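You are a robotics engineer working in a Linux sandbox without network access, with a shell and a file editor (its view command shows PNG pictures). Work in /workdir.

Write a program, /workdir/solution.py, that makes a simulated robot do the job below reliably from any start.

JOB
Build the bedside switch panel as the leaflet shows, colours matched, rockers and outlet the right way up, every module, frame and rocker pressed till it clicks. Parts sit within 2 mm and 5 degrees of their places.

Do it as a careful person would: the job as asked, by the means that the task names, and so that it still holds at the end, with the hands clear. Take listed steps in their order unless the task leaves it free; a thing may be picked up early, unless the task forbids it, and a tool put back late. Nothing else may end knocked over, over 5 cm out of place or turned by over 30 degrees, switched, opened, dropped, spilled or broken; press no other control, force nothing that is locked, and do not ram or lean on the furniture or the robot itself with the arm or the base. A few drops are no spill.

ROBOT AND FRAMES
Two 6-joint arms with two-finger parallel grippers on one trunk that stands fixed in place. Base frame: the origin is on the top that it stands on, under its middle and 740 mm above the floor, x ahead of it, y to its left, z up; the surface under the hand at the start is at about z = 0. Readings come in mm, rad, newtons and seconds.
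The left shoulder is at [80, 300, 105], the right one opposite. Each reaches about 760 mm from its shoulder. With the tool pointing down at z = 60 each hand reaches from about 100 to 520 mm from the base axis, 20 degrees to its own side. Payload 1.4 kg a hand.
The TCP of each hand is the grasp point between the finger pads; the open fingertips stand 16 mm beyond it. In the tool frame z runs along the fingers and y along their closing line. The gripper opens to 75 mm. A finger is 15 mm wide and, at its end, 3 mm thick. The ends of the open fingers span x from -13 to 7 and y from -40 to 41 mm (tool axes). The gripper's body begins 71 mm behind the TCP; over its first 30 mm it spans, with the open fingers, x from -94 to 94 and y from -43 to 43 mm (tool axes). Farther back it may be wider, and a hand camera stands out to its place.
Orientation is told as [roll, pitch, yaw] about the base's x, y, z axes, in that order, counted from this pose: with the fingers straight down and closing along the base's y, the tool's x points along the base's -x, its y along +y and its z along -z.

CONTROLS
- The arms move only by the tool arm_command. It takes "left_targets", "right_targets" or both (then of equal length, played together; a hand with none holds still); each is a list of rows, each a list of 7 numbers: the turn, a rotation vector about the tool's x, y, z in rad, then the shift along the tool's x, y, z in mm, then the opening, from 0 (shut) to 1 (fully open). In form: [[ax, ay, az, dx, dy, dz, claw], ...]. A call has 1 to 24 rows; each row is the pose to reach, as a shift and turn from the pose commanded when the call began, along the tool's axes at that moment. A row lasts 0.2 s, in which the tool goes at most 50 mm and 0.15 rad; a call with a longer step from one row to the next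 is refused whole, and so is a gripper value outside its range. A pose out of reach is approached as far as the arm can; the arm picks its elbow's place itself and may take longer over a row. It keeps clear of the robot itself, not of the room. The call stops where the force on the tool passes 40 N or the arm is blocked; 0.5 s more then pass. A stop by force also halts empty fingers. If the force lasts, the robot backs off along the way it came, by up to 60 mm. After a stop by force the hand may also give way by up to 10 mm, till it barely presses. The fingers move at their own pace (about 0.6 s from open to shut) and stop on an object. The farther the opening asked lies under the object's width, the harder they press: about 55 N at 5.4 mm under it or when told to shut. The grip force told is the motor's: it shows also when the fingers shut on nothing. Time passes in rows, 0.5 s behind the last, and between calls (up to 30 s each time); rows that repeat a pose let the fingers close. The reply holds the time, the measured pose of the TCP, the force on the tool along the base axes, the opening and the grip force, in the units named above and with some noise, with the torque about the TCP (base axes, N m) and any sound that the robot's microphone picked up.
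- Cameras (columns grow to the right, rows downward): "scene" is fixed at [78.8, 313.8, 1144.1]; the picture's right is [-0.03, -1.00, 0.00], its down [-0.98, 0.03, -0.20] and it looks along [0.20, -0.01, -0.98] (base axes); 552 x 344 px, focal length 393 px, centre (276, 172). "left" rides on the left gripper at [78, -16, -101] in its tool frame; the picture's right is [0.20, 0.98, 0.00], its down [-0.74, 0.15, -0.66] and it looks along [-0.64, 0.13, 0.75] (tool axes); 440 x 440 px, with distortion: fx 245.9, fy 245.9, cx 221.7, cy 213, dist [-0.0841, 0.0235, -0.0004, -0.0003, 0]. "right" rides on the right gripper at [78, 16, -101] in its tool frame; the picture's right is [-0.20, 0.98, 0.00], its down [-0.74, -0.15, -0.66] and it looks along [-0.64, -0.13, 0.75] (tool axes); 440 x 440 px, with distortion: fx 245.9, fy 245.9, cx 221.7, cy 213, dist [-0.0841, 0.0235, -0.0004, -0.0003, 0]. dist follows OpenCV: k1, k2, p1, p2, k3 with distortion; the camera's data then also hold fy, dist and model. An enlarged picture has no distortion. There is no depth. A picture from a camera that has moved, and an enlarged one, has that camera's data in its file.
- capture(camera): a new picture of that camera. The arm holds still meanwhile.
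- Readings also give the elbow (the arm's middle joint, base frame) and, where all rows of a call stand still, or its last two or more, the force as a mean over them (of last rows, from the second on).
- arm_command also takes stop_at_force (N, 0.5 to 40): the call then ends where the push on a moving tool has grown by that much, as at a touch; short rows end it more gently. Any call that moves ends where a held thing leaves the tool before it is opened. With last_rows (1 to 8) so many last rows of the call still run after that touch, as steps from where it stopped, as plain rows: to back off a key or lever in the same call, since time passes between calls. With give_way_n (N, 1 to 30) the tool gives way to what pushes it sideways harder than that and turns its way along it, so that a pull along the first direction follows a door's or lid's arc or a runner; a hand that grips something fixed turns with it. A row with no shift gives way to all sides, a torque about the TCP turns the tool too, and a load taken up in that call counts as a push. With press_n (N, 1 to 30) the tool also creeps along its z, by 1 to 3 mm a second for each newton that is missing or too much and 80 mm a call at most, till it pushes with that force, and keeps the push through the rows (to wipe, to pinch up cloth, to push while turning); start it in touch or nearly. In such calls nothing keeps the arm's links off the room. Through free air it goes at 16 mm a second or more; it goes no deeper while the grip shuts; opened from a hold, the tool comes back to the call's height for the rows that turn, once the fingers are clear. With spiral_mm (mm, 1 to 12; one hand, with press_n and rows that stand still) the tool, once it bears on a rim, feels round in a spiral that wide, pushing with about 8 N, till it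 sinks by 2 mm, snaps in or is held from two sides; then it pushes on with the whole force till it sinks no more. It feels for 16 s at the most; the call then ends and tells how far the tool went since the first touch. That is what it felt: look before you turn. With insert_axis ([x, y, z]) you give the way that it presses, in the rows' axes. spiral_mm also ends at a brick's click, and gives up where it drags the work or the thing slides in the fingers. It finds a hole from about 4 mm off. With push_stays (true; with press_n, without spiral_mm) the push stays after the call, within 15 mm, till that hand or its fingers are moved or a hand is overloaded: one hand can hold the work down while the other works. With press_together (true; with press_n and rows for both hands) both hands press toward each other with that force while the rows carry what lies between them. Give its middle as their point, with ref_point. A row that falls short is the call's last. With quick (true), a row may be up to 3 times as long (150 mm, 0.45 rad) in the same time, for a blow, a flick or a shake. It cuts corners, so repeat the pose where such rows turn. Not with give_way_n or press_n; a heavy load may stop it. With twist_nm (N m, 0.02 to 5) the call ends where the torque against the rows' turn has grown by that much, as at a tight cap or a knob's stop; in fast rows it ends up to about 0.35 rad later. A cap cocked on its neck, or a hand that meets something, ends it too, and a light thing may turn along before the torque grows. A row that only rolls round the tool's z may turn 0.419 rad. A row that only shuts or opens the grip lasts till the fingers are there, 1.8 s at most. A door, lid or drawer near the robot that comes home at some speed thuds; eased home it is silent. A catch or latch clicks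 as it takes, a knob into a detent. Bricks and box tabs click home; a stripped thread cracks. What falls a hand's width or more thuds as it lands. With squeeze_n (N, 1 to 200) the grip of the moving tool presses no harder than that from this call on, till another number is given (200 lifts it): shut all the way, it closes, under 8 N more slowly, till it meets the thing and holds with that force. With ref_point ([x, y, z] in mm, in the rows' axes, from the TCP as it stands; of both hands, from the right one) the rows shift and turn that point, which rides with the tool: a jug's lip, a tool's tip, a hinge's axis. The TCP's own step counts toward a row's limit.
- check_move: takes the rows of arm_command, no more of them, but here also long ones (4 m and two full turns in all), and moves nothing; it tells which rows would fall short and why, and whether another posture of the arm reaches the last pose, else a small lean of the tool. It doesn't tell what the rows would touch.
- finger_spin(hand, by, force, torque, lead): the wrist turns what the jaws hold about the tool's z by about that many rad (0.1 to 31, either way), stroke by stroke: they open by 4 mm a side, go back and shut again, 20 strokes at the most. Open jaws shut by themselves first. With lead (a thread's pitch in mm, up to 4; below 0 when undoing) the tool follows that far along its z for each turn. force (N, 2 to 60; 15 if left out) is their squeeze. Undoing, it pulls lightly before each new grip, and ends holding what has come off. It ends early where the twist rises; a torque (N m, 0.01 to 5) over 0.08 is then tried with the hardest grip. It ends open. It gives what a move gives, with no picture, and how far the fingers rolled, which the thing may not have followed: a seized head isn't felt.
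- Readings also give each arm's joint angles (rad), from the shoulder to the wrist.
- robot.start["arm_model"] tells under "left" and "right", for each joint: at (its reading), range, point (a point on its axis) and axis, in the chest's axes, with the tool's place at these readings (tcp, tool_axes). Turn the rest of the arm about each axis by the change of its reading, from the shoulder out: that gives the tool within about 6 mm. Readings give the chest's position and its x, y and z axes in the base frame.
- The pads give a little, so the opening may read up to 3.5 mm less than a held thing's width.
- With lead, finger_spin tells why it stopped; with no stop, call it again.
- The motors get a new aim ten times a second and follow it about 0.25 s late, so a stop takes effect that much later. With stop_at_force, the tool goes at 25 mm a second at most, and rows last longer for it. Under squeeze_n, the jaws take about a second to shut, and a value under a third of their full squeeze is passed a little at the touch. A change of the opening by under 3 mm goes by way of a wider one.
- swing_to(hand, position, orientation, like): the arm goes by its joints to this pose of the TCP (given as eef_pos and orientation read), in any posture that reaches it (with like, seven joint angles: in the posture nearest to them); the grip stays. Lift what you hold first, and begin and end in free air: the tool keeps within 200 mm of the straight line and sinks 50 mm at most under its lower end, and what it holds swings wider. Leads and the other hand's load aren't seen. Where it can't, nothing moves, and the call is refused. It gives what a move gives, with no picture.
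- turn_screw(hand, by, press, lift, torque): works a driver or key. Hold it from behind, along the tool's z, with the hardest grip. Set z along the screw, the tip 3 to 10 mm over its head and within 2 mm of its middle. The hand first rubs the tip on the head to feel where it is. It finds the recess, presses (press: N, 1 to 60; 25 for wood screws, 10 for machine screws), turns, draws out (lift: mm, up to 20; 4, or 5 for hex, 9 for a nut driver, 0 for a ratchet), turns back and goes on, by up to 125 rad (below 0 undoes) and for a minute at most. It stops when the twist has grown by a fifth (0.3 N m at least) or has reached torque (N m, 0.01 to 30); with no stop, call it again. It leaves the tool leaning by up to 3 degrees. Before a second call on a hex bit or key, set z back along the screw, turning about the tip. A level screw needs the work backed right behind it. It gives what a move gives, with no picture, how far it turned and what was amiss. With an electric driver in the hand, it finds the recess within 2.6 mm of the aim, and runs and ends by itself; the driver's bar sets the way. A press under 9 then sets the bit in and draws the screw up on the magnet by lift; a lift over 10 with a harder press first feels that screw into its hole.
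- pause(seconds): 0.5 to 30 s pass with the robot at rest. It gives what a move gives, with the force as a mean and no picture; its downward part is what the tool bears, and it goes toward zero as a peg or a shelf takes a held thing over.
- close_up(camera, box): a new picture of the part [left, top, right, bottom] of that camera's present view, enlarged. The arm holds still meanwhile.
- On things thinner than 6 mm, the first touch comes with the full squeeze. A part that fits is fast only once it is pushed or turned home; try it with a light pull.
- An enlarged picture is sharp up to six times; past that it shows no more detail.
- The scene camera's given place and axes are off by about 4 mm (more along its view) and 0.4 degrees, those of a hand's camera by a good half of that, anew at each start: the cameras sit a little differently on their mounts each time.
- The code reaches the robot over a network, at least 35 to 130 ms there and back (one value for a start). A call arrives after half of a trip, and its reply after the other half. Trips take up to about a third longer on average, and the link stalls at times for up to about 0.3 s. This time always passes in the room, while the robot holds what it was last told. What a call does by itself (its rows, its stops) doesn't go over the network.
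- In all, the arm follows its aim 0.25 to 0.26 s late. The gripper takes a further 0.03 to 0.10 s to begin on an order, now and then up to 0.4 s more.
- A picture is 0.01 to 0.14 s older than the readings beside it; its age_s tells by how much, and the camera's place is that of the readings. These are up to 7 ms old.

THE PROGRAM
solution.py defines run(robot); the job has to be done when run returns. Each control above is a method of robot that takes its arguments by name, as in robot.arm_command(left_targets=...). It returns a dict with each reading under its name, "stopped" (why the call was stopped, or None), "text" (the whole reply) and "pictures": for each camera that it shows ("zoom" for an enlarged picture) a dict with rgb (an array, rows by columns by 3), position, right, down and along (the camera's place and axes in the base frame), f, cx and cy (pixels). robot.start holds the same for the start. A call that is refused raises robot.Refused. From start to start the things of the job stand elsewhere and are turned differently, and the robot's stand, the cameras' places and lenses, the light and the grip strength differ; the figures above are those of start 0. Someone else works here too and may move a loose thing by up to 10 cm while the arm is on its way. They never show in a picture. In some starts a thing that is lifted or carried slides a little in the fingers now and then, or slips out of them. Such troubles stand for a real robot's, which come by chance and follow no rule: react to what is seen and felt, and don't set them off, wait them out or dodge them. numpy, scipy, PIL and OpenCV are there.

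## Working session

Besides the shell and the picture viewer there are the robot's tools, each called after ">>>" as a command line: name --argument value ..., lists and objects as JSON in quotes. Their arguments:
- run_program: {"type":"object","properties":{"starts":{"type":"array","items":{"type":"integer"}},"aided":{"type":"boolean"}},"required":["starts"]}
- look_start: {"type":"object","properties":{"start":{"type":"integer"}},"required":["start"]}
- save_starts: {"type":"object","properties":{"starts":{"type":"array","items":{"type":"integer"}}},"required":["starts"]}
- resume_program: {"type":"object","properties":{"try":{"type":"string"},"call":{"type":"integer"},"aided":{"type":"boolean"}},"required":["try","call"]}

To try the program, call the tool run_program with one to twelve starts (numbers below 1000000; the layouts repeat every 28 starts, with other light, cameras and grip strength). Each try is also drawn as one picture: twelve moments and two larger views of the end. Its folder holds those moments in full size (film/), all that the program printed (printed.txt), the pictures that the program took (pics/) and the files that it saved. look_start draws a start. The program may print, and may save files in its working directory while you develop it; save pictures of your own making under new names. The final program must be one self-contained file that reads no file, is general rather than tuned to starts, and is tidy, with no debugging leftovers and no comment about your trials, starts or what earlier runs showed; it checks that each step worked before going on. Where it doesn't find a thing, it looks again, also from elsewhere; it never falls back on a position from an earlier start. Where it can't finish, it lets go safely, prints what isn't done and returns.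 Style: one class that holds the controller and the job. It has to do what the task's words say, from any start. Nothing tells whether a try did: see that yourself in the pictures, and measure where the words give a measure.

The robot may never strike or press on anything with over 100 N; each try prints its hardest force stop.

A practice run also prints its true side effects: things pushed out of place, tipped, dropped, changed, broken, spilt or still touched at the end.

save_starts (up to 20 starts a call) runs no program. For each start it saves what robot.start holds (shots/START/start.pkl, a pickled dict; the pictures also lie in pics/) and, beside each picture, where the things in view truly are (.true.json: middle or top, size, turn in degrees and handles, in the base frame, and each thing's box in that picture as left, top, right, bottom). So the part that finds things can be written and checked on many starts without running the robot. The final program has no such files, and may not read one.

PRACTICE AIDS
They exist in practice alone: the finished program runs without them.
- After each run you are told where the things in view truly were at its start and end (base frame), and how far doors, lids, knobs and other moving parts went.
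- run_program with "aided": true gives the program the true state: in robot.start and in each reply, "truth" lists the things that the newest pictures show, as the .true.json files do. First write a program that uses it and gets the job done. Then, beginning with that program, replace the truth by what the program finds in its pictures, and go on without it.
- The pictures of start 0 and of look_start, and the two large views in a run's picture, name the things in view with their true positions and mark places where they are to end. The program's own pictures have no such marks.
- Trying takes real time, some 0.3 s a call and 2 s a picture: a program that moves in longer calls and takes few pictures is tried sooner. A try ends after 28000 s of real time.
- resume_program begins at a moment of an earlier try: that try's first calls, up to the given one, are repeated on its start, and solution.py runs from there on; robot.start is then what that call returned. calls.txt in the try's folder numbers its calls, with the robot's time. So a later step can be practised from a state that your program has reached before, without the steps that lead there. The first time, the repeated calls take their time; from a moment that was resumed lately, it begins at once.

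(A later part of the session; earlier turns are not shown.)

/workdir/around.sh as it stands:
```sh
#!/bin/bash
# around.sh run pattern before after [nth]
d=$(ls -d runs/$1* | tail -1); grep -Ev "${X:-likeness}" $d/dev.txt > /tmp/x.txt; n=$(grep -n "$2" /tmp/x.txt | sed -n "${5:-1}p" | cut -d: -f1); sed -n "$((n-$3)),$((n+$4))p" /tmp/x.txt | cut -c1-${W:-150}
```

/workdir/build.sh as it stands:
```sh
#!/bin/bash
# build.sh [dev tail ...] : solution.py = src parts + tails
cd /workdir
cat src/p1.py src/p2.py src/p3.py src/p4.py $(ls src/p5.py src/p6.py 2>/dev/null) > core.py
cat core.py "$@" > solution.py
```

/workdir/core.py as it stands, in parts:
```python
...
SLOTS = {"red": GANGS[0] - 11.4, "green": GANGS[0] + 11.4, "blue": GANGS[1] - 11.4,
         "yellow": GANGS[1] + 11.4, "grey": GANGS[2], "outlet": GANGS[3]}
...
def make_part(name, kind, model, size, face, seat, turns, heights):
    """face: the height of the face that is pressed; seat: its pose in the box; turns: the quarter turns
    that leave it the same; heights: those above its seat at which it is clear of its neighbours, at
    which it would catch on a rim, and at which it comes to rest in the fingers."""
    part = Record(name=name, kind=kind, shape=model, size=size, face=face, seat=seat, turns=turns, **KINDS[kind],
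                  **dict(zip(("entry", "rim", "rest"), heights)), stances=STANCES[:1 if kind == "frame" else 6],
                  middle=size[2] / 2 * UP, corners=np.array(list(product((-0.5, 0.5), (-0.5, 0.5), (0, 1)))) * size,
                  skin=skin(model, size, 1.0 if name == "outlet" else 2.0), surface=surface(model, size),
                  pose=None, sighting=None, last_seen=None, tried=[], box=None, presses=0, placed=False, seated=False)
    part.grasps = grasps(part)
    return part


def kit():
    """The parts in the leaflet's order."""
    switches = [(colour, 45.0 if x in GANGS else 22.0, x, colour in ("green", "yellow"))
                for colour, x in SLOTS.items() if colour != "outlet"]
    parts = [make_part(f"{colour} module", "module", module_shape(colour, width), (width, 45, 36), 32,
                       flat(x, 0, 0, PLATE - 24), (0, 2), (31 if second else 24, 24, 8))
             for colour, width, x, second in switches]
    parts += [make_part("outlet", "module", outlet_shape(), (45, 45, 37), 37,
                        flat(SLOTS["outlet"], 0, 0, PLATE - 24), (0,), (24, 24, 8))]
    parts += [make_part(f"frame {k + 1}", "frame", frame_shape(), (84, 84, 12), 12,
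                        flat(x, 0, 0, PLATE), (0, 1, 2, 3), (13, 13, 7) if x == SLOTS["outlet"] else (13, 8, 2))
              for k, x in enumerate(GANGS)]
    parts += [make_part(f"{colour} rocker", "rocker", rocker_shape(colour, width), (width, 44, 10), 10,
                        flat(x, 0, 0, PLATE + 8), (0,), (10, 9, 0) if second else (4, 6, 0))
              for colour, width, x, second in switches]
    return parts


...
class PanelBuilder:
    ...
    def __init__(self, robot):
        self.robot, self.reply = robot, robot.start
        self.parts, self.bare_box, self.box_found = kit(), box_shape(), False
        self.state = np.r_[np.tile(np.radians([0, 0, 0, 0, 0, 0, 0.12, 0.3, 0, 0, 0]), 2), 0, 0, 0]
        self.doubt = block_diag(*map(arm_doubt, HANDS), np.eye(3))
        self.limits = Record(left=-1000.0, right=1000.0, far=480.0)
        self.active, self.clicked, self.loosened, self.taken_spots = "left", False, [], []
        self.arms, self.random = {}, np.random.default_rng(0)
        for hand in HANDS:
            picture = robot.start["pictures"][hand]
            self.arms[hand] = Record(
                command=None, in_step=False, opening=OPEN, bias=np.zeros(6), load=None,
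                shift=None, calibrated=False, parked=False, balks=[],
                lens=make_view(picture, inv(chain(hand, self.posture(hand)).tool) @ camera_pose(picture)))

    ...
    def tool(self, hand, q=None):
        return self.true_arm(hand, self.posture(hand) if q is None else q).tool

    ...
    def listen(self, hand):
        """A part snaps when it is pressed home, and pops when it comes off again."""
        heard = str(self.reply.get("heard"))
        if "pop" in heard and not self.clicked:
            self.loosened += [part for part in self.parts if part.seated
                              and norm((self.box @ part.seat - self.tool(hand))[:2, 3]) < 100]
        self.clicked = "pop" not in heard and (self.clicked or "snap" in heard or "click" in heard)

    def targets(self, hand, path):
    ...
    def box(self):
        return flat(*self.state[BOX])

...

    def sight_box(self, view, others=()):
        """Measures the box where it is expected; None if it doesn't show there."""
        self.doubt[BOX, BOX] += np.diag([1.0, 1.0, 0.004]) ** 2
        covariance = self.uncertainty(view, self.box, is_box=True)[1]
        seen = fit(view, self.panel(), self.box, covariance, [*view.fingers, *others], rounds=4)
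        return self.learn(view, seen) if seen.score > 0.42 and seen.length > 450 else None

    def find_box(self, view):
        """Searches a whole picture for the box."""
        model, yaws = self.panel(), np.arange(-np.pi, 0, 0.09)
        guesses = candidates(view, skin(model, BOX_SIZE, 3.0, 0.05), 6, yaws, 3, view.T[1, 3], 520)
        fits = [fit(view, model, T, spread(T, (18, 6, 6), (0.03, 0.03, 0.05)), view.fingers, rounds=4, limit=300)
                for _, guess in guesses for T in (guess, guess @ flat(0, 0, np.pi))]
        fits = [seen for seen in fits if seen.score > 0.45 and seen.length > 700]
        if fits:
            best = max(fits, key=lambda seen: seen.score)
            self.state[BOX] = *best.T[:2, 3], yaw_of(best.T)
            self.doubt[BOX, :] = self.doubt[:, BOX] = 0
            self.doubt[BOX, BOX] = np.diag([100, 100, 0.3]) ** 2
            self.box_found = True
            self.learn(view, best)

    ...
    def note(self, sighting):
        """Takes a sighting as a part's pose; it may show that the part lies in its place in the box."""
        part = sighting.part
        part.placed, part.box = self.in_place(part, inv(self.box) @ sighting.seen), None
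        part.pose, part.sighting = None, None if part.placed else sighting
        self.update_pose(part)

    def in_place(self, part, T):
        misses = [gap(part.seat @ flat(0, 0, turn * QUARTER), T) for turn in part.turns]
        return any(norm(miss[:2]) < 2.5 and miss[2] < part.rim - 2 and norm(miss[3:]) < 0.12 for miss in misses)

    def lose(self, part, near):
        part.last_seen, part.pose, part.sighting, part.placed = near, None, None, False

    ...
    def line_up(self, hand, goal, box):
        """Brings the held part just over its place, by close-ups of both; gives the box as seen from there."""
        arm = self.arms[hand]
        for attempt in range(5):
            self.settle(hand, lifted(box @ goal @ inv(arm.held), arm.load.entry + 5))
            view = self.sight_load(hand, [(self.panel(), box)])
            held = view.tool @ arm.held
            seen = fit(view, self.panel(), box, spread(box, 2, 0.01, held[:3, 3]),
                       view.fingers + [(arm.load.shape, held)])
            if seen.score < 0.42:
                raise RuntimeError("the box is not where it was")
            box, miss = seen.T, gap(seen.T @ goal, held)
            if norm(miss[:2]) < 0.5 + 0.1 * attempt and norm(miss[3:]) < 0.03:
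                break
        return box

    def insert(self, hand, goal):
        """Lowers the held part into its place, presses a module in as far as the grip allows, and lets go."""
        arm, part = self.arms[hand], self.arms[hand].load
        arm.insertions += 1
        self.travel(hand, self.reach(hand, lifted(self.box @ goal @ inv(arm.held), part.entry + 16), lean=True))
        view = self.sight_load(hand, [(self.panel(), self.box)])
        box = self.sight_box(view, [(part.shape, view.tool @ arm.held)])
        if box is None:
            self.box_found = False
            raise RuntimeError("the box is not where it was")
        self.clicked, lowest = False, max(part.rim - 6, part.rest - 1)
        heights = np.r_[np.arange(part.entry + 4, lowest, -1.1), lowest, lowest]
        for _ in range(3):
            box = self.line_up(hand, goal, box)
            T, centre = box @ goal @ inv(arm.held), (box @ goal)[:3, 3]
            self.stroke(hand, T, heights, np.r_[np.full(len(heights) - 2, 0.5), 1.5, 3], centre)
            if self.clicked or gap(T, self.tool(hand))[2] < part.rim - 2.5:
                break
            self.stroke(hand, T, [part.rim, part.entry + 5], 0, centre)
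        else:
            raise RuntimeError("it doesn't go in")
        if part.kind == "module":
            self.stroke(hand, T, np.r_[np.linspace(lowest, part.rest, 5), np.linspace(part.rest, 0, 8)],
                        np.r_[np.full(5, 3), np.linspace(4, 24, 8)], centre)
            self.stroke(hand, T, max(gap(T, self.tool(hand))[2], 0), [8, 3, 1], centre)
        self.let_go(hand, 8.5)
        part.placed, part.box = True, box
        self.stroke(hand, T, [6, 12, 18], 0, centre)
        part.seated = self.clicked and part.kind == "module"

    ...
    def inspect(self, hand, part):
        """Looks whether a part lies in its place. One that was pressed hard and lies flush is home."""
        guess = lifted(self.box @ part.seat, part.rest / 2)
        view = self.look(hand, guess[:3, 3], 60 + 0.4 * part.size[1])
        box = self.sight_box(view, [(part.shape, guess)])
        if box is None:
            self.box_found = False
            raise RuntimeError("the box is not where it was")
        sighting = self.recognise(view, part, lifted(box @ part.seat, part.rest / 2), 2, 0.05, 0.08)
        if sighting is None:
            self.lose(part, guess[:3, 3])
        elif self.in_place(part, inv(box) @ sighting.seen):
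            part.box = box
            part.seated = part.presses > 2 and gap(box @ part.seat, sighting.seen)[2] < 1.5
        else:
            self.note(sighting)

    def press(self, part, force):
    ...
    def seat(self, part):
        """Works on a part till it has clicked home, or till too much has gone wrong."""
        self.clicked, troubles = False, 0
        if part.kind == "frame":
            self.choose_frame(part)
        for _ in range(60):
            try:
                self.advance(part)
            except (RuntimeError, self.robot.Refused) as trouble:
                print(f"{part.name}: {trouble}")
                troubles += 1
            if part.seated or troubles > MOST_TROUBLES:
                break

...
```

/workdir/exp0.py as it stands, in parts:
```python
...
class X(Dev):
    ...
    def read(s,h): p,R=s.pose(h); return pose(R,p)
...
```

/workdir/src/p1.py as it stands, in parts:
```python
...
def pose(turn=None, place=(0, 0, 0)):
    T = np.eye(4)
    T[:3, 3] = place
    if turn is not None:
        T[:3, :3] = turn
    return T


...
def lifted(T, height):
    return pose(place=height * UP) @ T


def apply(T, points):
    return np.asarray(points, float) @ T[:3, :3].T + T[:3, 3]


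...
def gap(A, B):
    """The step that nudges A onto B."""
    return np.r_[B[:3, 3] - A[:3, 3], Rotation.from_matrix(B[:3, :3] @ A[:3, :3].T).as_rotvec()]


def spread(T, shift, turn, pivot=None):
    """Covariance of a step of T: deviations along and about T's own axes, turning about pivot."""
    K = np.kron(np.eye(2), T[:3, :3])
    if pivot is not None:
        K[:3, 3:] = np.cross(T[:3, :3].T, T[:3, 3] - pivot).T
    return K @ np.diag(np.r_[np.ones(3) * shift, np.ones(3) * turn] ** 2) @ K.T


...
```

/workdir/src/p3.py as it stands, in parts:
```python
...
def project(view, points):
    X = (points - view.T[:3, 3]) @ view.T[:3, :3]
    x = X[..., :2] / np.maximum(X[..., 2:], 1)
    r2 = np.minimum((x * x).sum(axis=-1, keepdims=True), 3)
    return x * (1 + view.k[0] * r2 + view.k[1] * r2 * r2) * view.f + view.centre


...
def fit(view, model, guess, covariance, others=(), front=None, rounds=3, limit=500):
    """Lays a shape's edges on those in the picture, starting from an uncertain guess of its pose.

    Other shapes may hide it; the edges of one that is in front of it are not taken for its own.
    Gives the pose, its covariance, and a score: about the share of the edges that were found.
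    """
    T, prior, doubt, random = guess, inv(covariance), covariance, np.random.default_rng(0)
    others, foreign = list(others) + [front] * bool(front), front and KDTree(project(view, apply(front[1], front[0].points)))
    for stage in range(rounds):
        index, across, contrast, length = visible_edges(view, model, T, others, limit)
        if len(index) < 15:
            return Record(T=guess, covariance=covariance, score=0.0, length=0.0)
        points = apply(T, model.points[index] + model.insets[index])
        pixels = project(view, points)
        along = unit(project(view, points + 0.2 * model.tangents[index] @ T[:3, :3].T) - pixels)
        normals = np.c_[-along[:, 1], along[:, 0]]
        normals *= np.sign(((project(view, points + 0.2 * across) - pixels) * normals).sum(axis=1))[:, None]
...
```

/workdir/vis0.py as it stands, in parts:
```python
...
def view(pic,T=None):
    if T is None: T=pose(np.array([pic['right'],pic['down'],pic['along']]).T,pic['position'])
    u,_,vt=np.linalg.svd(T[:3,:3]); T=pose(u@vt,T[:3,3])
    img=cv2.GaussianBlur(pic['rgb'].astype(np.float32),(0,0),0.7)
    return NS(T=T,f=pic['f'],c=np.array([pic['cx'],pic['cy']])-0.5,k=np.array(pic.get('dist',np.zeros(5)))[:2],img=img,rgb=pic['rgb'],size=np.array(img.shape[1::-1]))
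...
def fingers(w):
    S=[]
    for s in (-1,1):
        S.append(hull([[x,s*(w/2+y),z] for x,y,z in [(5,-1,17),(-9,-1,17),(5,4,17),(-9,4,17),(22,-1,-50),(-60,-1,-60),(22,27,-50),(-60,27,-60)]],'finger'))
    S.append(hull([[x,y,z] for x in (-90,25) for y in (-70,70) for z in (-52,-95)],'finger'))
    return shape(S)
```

```bash
cd /workdir && cat > ed.py <<'E'
import glob
def sub(old,new,count=1):
    hits=[p for p in sorted(glob.glob('src/p?.py')) if old in open(p).read()]
    assert len(hits)==1,(len(hits),old)
    s=open(hits[0]).read(); assert count==0 or s.count(old)==count,(s.count(old),old)
    open(hits[0],'w').write(s.replace(old,new))
E
python3 - <<'E'
from ed import sub
sub('''    others, foreign = list(others) + [front] * bool(front), front and KDTree(project(view, apply(front[1], front[0].points)))
''','''    others = [*others, front] if front else list(others)
    foreign = KDTree(project(view, apply(front[1], front[0].points))) if front else None
''')
sub('''    that leave it the same; heights: those above its seat at which it is clear of its neighbours, at
    which it would catch on a rim, and at which it comes to rest in the fingers."""''','''    that leave it the same; heights: those above its seat at which it is clear of its neighbours (entry),
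    under which it is past their rims (inside), and down to which it slides without force (low)."""''')
sub('("entry", "rim", "rest")','("entry", "inside", "low")')
sub('(31 if second else 24, 24, 8)','(31 if second else 24, 18, 14.5)')
sub('(0,), (24, 24, 8))','(0,), (24, 18, 14.5))')
sub('(13, 13, 7) if x == SLOTS["outlet"] else (13, 8, 2)','(13, 10.5, 7) if x == SLOTS["outlet"] else (13, 5.5, 2)')
sub('(10, 9, 0) if second else (4, 6, 0)','(10, 6.5, 0) if second else (4, 4.5, 0)')
sub('''        self.active, self.clicked, self.loosened, self.taken_spots = "left", False, [], []''','''        self.active, self.sounds, self.loosened, self.taken_spots = "left", [], [], []''')
sub('''        heard = str(self.reply.get("heard"))
        if "pop" in heard and not self.clicked:
            self.loosened += [part for part in self.parts if part.seated
                              and norm((self.box @ part.seat - self.tool(hand))[:2, 3]) < 100]
        self.clicked = "pop" not in heard and (self.clicked or "snap" in heard or "click" in heard)
''','''        sounds = re.findall("snap|pop", str(self.reply.get("heard")).replace("click", "snap"))
        self.sounds += sounds
        if "pop" in sounds:
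            self.loosened += [part for part in self.parts if part.seated
                              and norm((self.box @ part.seat - self.tool(hand))[:2, 3]) < 100]

    @property
    def clicked(self):
        return self.sounds[-1:] == ["snap"]
''')
sub('''    def sight_box(self, view, others=()):''','''    def sight_box(self, view, front=None):''')
sub('covariance, [*view.fingers, *others], rounds=4)','covariance, view.fingers, front, rounds=4)')
sub('''        fits = [seen for seen in fits if seen.score > 0.45 and seen.length > 700]
        if fits:
            best = max(fits, key=lambda seen: seen.score)
''','''        best = max((seen for seen in fits if seen.length > 250), key=lambda seen: seen.score, default=None)
        if best and best.score > 0.45 and best.length > 1100:
''')
sub('''        return any(norm(miss[:2]) < 2.5 and miss[2] < part.rim - 2 and norm(miss[3:]) < 0.12 for miss in misses)''',
'''        return any(norm(miss[:2]) < 2.5 and miss[2] < part.inside and norm(miss[3:]) < 0.12 for miss in misses)''')
sub('''        """Takes a sighting as a part's pose; it may show that the part lies in its place in the box."""
        part = sighting.part
        part.placed, part.box = self.in_place(part, inv(self.box) @ sighting.seen), None''','''        """Takes a sighting as a part's pose. One that lies in its place is pressed; after two vain presses, it
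        counts as loose, and is put in anew."""
        part = sighting.part
        part.placed, part.box = part.presses < 2 and self.in_place(part, inv(self.box) @ sighting.seen), None''')
sub('''spread(box, 2, 0.01, held[:3, 3]),
                       view.fingers + [(arm.load.shape, held)])''','''spread(box, 2, 0.01, held[:3, 3]), view.fingers, (arm.load.shape, held))''')
sub('box = self.sight_box(view, [(part.shape, view.tool @ arm.held)])','box = self.sight_box(view, (part.shape, view.tool @ arm.held))')
sub('''        self.clicked, lowest = False, max(part.rim - 6, part.rest - 1)
        heights = np.r_[np.arange(part.entry + 4, lowest, -1.1), lowest, lowest]
''','''        self.sounds, heights = [], np.r_[np.arange(part.entry + 4, part.low, -1.1), part.low, part.low]
''')
sub('< part.rim - 2.5:','< part.inside:')
sub('[part.rim, part.entry + 5]','[part.inside + 3, part.entry + 5]')
sub('np.r_[np.linspace(lowest, part.rest, 5), np.linspace(part.rest, 0, 8)]','np.r_[np.linspace(part.low, 8, 5), np.linspace(8, 0, 8)]')
sub('part.placed, part.box = True, box','part.placed, part.box, part.presses = True, box, 0')
sub('''        """Looks whether a part lies in its place. One that was pressed hard and lies flush is home."""
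        guess = lifted(self.box @ part.seat, part.rest / 2)''','''        """Looks whether a part lies in its place. One that has snapped, bears pressing and lies flush is home."""
        guess = lifted(self.box @ part.seat, part.low / 3)''')
sub('box = self.sight_box(view, [(part.shape, guess)])','box = self.sight_box(view, (part.shape, guess))')
sub('''lifted(box @ part.seat, part.rest / 2), 2, 0.05, 0.08)
        if sighting is None:
            self.lose(part, guess[:3, 3])
        elif self.in_place(part, inv(box) @ sighting.seen):
            part.box = box
            part.seated = part.presses > 2 and gap(box @ part.seat, sighting.seen)[2] < 1.5
        else:
            self.note(sighting)
''','''lifted(box @ part.seat, part.low / 3), 2, 0.05, 0.08)
        if sighting is None:
            return self.lose(part, guess[:3, 3])
        T = inv(box) @ sighting.seen
        part.seated = (part.presses > 1 and "snap" in self.sounds and self.in_place(part, T)
                       and gap(part.seat, T)[2] < 1.5)
        if not part.seated:
            self.note(sighting)
        part.box = box
''')
sub('''        self.clicked, troubles = False, 0''','''        self.sounds, troubles = [], 0''')
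E
grep -n "\.rim\|\.rest\b" src/*.py | grep -v way; ./build.sh tail.py; for k in "56 not.free" "64 not.free" "61 does.not.reach" "64 does.not.reach" "65 doesn.t.go"; do set -- $k; echo "=== $k"; X='likeness|fit v|look v' ./around.sh 026_start$1 "raised.*$2" 12 8; done
```

```text
=== 56 not.free
 498  1250   note grey rocker 1.66 (445 -17 0 40deg up 1.00) err 11.2 1.5 -0.4deg foot 0 tilt 0
 499  1255   settled miss [0.2 0.3 0.3] [ 0.1 -0.1 -0.1]
 500  1258   stroke to h 0.0 F 0.8: at [-0.4  1.  -0.8] [ 0.5  0.1 -0.1] force [-0.9, -0.3, 0.5] w 64.8
 501  1259   grip 0 -> 43.6
 501  1259   lose grey rocker [444.98 -17.66   6.32]
 502  1261   stroke to h 24.0 F 0.0: at [-0.8  0.  17.6] [-0.5  0.5  0.1] force [0.4, -0.2, -1.2] w 43.6
 503  1261   held off [ 3.4 -1.9 -0.8] [-0.   0.2  0.5]
 503  1261 deliver right
 503  1261   free_spot right .
 503  1261   put_down right (205 16 -0) (205 16 -0)
 505  1267     travelled right [ 1.41  0.68 -0.1  -0.15 -0.41  0.83] [196.  21.  42.]
 506  1270     stroke to h -3.0 F 3.0: at [-0.8  1.5  9.2] [ 0.2 -0.1  0.4] force [-0.9, 0.7, 6.7] w 43.6
 506  1270     raised RuntimeError('the spot for it is not free')
 506  1270   raised RuntimeError('the spot for it is not free')
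 506  1270 deliver right
 506  1270   free_spot right .
 506  1270   put_down right (310 51 -0) (310 51 -0)
 510  1285     travelled right [ 0.6   0.77 -0.28 -0.29  0.57 -1.4 ] [318.  46.  41.]
 511  1288     stroke to h -3.0 F 3.0: at [-0.9 -0.8  3.6] [ 0.   0.2 -0.3] force [0.0, -0.2, 5.2] w 43.6
 512  1289     stroke to h 0.0 F 0.5: at [ 0.  -0.2  0.6] [ 0.1  0.3 -0.1] force [1.2, 0.5, 0.1] w 43.6
 513  1290     grip 61.6 -> 62.0
=== 64 not.free
 521  1280       settled miss [0.1 0.1 0.2] [ 0.1  0.1 -0. ]
 522  1280       held off [-2.4  0.2  2. ] [-1.5  6.7 -1. ]
 524  1291       settled miss [ 0.8  0.3 -0.6] [-0.1  0.1  0.1]
 525  1291       held off [-2.2 -0.9 -3.1] [ -1.  -29.6   0.4]
 525  1291       raised RuntimeError('the left hand does not reach there')
 525  1291     raised RuntimeError('the left hand does not reach there')
 525  1291   raised RuntimeError('the left hand does not reach there')
 525  1291 deliver left
 525  1291   free_spot left .
 525  1291   put_down left (170 38 -0) (170 38 -0)
 527  1297     travelled left [-1.44  0.62 -0.04 -0.17  0.22 -0.43] [167.  31.  40.]
 528  1300     stroke to h -3.0 F 3.0: at [-2.  -3.1  9.9] [-1.1  0.1 -0.2] force [-1.7, -2.3, 8.7] w 42.8
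 528  1300     raised RuntimeError('the spot for it is not free')
 528  1300   raised RuntimeError('the spot for it is not free')
 528  1300 deliver left
 528  1300   free_spot left .
 528  1300   put_down left (415 38 -0) (415 38 -0)
 532  1314     travelled left [-0.35  0.61 -0.06 -0.59 -0.53  1.56] [416.  44.  41.]
 533  1317     stroke to h -3.0 F 3.0: at [-2.9  1.7  3.9] [ 0.3  0.2 -0.2] force [0.2, 0.6, 4.6] w 42.8
 534  1318     stroke to h 0.0 F 0.5: at [-0.3 -0.3  1.3] [-0.2 -0.1  0.1] force [1.3, 0.1, 1.6] w 42.8
 535  1320     grip 60.8 -> 61.2
=== 61 does.not.reach
  93   215   travelled left [ 0.68  0.89 -0.61 -1.02 -0.51 -0.53] [564. 638.  59.]
  94   215   recognise green module 1.51 (581 631 -5 74deg up 1.00) err 0.7 -1.6 0.1deg foot 0 tilt 0
  94   215   note green module 1.51 (560 630 0 74deg up 1.00) err -20.3 -3.2 0.1deg foot 0 tilt 0
  94   215 take green module
  94   215   way left z [ 0.   -0.76 -0.64] y [1. 0. 0.] at [ 0. 13. 35.] open 42 effort 19.0 rest 6.6
  97   221   travelled left [ 0.74  1.   -0.85 -0.71 -0.7  -0.84] [545. 635.  55.]
  98   221   recognise green module 1.70 (580 631 -5 74deg up 1.00) err 0.5 -2.3 -0.3deg foot 0 tilt 0
  98   221   note green module 1.70 (557 634 0 74deg up 1.00) err -22.5 0.7 -0.3deg foot 0 tilt 0
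  99   226   settled miss [-0.1  0.6 -1. ] [-0.  -0.1 -0.1]
 100   229   stroke to h 0.0 F 0.8: at [-2.5 -0.2 -5.9] [-0.6  1.   0. ] force [2.4, 0.7, 0.2] w 41.6
 101   230   grip 0 -> 21.0
 101   230   lose green module [580.46 630.69  13.21]
 101   230   raised RuntimeError('the left hand does not reach there')
 101   230 deliver left
 101   230   free_spot left .
 101   230   put_down left (240 578 -0) (240 578 -0)
 104   238     travelled left [ 1.25 -0.17  0.85 -1.31 -0.61 -0.68] [226. 571.  55.]
 105   241     stroke to h -3.0 F 3.0: at [-0.9 -1.6 -1.8] [-0.2  0.1  0.1] force [-1.5, -1.0, 3.7] w 21.0
 106   242     stroke to h 0.0 F 0.5: at [0.3 0.3 0.5] [ 0.1 -0.  -0.1] force [-1.2, -0.3, -0.1] w 21.0
 107   244     grip 39.0 -> 39.1
 107   244 take green module
=== 64 does.not.reach
 492  1210   stroke to h 24.0 F 0.0: at [-0.5  0.4 22. ] [ 0.1  0.3 -0.2] force [-0.3, -0.3, -1.1] w 43.1
 493  1210   held off [ 0.4 -0.4  0.6] [-0.1  0.4 -0.5]
 493  1210 deliver left
 493  1210   insert left (-32 0 60)
 495  1213     travelled left [-0.94  0.35 -0.12 -0.29 -0.02 -0.63] [290.  43. 106.]
 496  1213     held off [-0.1  0.2  1.1] [-1.3  6.7 -1.4]
 496  1213     box (289 13 0 -91deg up 1.00) err 3.4 -0.2 -0.4deg foot 0 tilt 0 errs [ 0.6  0.4  0.1  2.5  0.9 -2.4  0.   0.3] [11. -6. -3.]
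 496  1213     line_up left (-32 0 60) (290 13 0)
 497  1219       settled miss [-0.   0.1  0.5] [-0.   0.1 -0. ]
 498  1219       held off [-0.1 -0.1  0.7] [-0.9  6.5 -1.7]
 499  1224       settled miss [0.2 0.2 0.7] [ 0. -0.  0.]
 500  1224       held off [ 0.  -0.8 -4. ] [  0.  -29.1   0.1]
 500  1224       raised RuntimeError('the left hand does not reach there')
 500  1224     raised RuntimeError('the left hand does not reach there')
 500  1224   raised RuntimeError('the left hand does not reach there')
 500  1224 deliver left
 500  1224   free_spot left .
 500  1224   put_down left (380 248 -0) (380 248 -0)
 503  1236     travelled left [ 0.19  0.52  0.11 -0.38 -0.43  0.96] [381. 257.  39.]
 504  1239     stroke to h -3.0 F 3.0: at [1.4 2.2 3.4] [ 0.4 -0.5  0.2] force [2.2, 1.5, 5.5] w 43.1
 505  1240     stroke to h 0.0 F 0.5: at [-0.8 -0.4  1.6] [-0.2  0.1  0.3] force [1.5, 0.6, 0.9] w 43.1
=== 65 doesn.t.go
 372   912     line_up left (-118 0 60) (283 317 -1)
 374   923       settled miss [-0.6 -0.1 -0.4] [ 0.2  0.  -0.1]
 375   923       held off [ 2.3 -0.5 -2.8] [  0.5 -16.2   0.3]
 376   929       settled miss [ 0.2 -0.1  0.4] [-0.   0.1 -0. ]
 377   929       held off [ 2.3 -0.3 -3.1] [  0.4 -16.3   0.1]
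 378   933     stroke to h 3.0 F 3.0: at [ 1.1 -0.7  8.5] [-0.3 -0.6  0.3] force [-0.5, -0.8, 4.6] w 43.4
 379   935     stroke to h 15.0 F 0.0: at [ 0.3 -0.1 14.7] [0.  0.1 0.2] force [0.5, -0.4, -0.2] w 43.4
 379   935     line_up left (-118 0 60) (283 317 -1)
 380   940       settled miss [0.  0.1 0.3] [-0.  -0.   0.1]
 381   940       held off [ 2.3 -0.2 -3.1] [  0.3 -16.3   0.2]
 382   944     stroke to h 3.0 F 3.0: at [ 0.8 -0.8  8.3] [-0.2 -0.5 -0.1] force [-0.5, -1.7, 5.6] w 43.4
 383   946     stroke to h 15.0 F 0.0: at [-0.1 -0.4 14.3] [ 0.2  0.2 -0.2] force [-2.3, 0.6, -1.4] w 43.4
 383   946     raised RuntimeError("it doesn't go in")
 383   946   raised RuntimeError("it doesn't go in")
 383   946 deliver left
 383   946   free_spot left .
 383   946   put_down left (240 572 -0) (240 572 -0)
 387   962     travelled left [ 1.34  0.14  0.63 -0.83 -0.47  1.88] [230. 573.  42.]
 388   965     stroke to h -3.0 F 3.0: at [-1.7 -0.   7.5] [ 0.3 -1.   0.2] force [-4.4, -3.4, 9.4] w 43.4
 389   966     stroke to h 0.0 F 0.5: at [-0.4  0.3  0.9] [ 0.1 -0.4 -0. ] force [-0.6, 0.4, 1.6] w 43.4
 390   968     grip 61.4 -> 61.5
```

```bash
cd /workdir && export OMP_NUM_THREADS=1; awk '($1>=493 && $1<=500)' runs/026_start64/dev.txt | grep "look\|n420\|held" | cut -c1-120; awk '($1>=366 && $1<=377)' runs/026_start65/dev.txt | grep "look\|n420\|held" | cut -c1-120; cat crop.py
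```

```text
 493  1210   look v108 left f 384
 493  1210   fit v108 n420 score 0.51 len 233 step [-0.3 -0.1 -1.2] [ 0.2 -0.   0.3]
 493  1210   fit v108 n420 score 0.56 len 223 step [-0.  -0.5 -1.8] [ 6.4 -0.9  1. ]
 493  1210   held off [ 0.4 -0.4  0.6] [-0.1  0.4 -0.5]
 496  1213     look v109 left f 387
 496  1213     fit v109 n420 score 0.46 len 225 step [-0.2  0.2 -0.8] [ 0.5 -0.   0.2]
 496  1213     fit v109 n420 score 0.53 len 223 step [ 0.2 -0.6 -1.8] [ 6.4 -1.4  1.2]
 496  1213     held off [-0.1  0.2  1.1] [-1.3  6.7 -1.4]
 498  1219       look v110 left f 390
 498  1219       fit v110 n420 score 0.51 len 226 step [-0.2  0.1  0.5] [-0.2  0.4  0.3]
 498  1219       fit v110 n420 score 0.51 len 228 step [-0.3  0.2  0.6] [-0.1  0.6  0.2]
 498  1219       held off [-0.1 -0.1  0.7] [-0.9  6.5 -1.7]
 500  1224       look v111 left f 388
 500  1224       fit v111 n420 score 0.46 len 226 step [-0.3  0.1  0.6] [-0.7  0.8  0.3]
 500  1224       fit v111 n420 score 0.46 len 228 step [-0.4  0.2  0.8] [-1.1  1.4 -0.1]
 500  1224       fit v111 n420 score 0.32 len 256 step [-1.   3.7  2.5] [-4.7  2.9  5.9]
 500  1224       fit v111 n420 score 0.46 len 224 step [-0.4  0.4  1. ] [ -1.2  -0.4 -11. ]
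 500  1224       fit v111 n420 score 0.46 len 230 step [-0.6 -2.2  0.9] [-17.6   2.4   0.5]
 500  1224       fit v111 n420 score 0.52 len 228 step [-0.7  3.4  4.4] [-18.6   1.4  -1.6]
 500  1224       held off [ 0.  -0.8 -4. ] [  0.  -29.1   0.1]
 367   899       look v82 left f 393
 367   899       fit v82 n420 score 0.45 len 234 step [-1.2 -1.  -2.3] [-0.5  0.   0.4]
 367   899       fit v82 n420 score 0.51 len 216 step [-1.5 -0.9 -0.1] [-16.7   3.3   0.4]
 367   899       held off [ 1.3  0.  -0.8] [  0.5 -16.6  -0.3]
 370   907       look v83 left f 387
 370   907       fit v83 n420 score 0.58 len 219 step [-0.2 -0.1  2.6] [ 0.3  0.1 -0.4]
 370   907       fit v83 n420 score 0.60 len 219 step [-0.4 -0.   3.1] [ 0.4  1.  -0.5]
 370   907       held off [ 2.5 -0.1 -3.1] [  0.5 -16.3   0.1]
 375   923       look v84 left f 379
 375   923       fit v84 n420 score 0.57 len 229 step [-0.5 -0.   2.2] [ 0.5  0.2 -0.6]
 375   923       fit v84 n420 score 0.58 len 230 step [-0.8  0.   2.5] [ 0.9  1.6 -0.8]
 375   923       held off [ 2.3 -0.5 -2.8] [  0.5 -16.2   0.3]
 377   929       look v85 left f 381
 377   929       fit v85 n420 score 0.59 len 218 step [-0.4 -0.2  2.5] [ 0.3 -0.  -0.4]
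 377   929       fit v85 n420 score 0.57 len 229 step [-0.6 -0.1  2.6] [ 0.9  1.3 -0.8]
 377   929       held off [ 2.3 -0.3 -3.1] [  0.4 -16.3   0.1]
"""crop.py run:view ... enlarged crop round the first fit, raw over overlay"""
from dev import *
top=[];bot=[]
for a in sys.argv[1:]:
    run,i=a.split(':'); d=load_views(run)[int(i)]; f=d['fits'][0]; P=np.array(f['pixels']); c=(P.min(0)+P.max(0))/2; h=(P.max(0)-P.min(0)).max()/2+10; k=440/(2*h)
    M=np.array([[k,0,220-k*c[0]],[0,k,220-k*c[1]]]); im=cv2.warpAffine(d['rgb'][...,::-1],M,(440,440),flags=cv2.INTER_CUBIC); im=np.clip(im*(220/np.percentile(im,99)),0,255).astype(np.uint8); top.append(im.copy())
    for p,g in zip(P,f['found']): cv2.circle(im,tuple(int(x) for x in (M@np.r_[p,1])*4),4,(0,255,0) if g>.3 else (0,0,255),-1,cv2.LINE_AA,2)
    bot.append(im)
cv2.imwrite('v/o.png',np.vstack([np.hstack(top),np.hstack(bot)]))
```

```bash
cd /workdir && export OMP_NUM_THREADS=1; python3 crop.py 026_start64:108 026_start64:111 026_start65:82 026_start65:84
```

```text
(no output)
```

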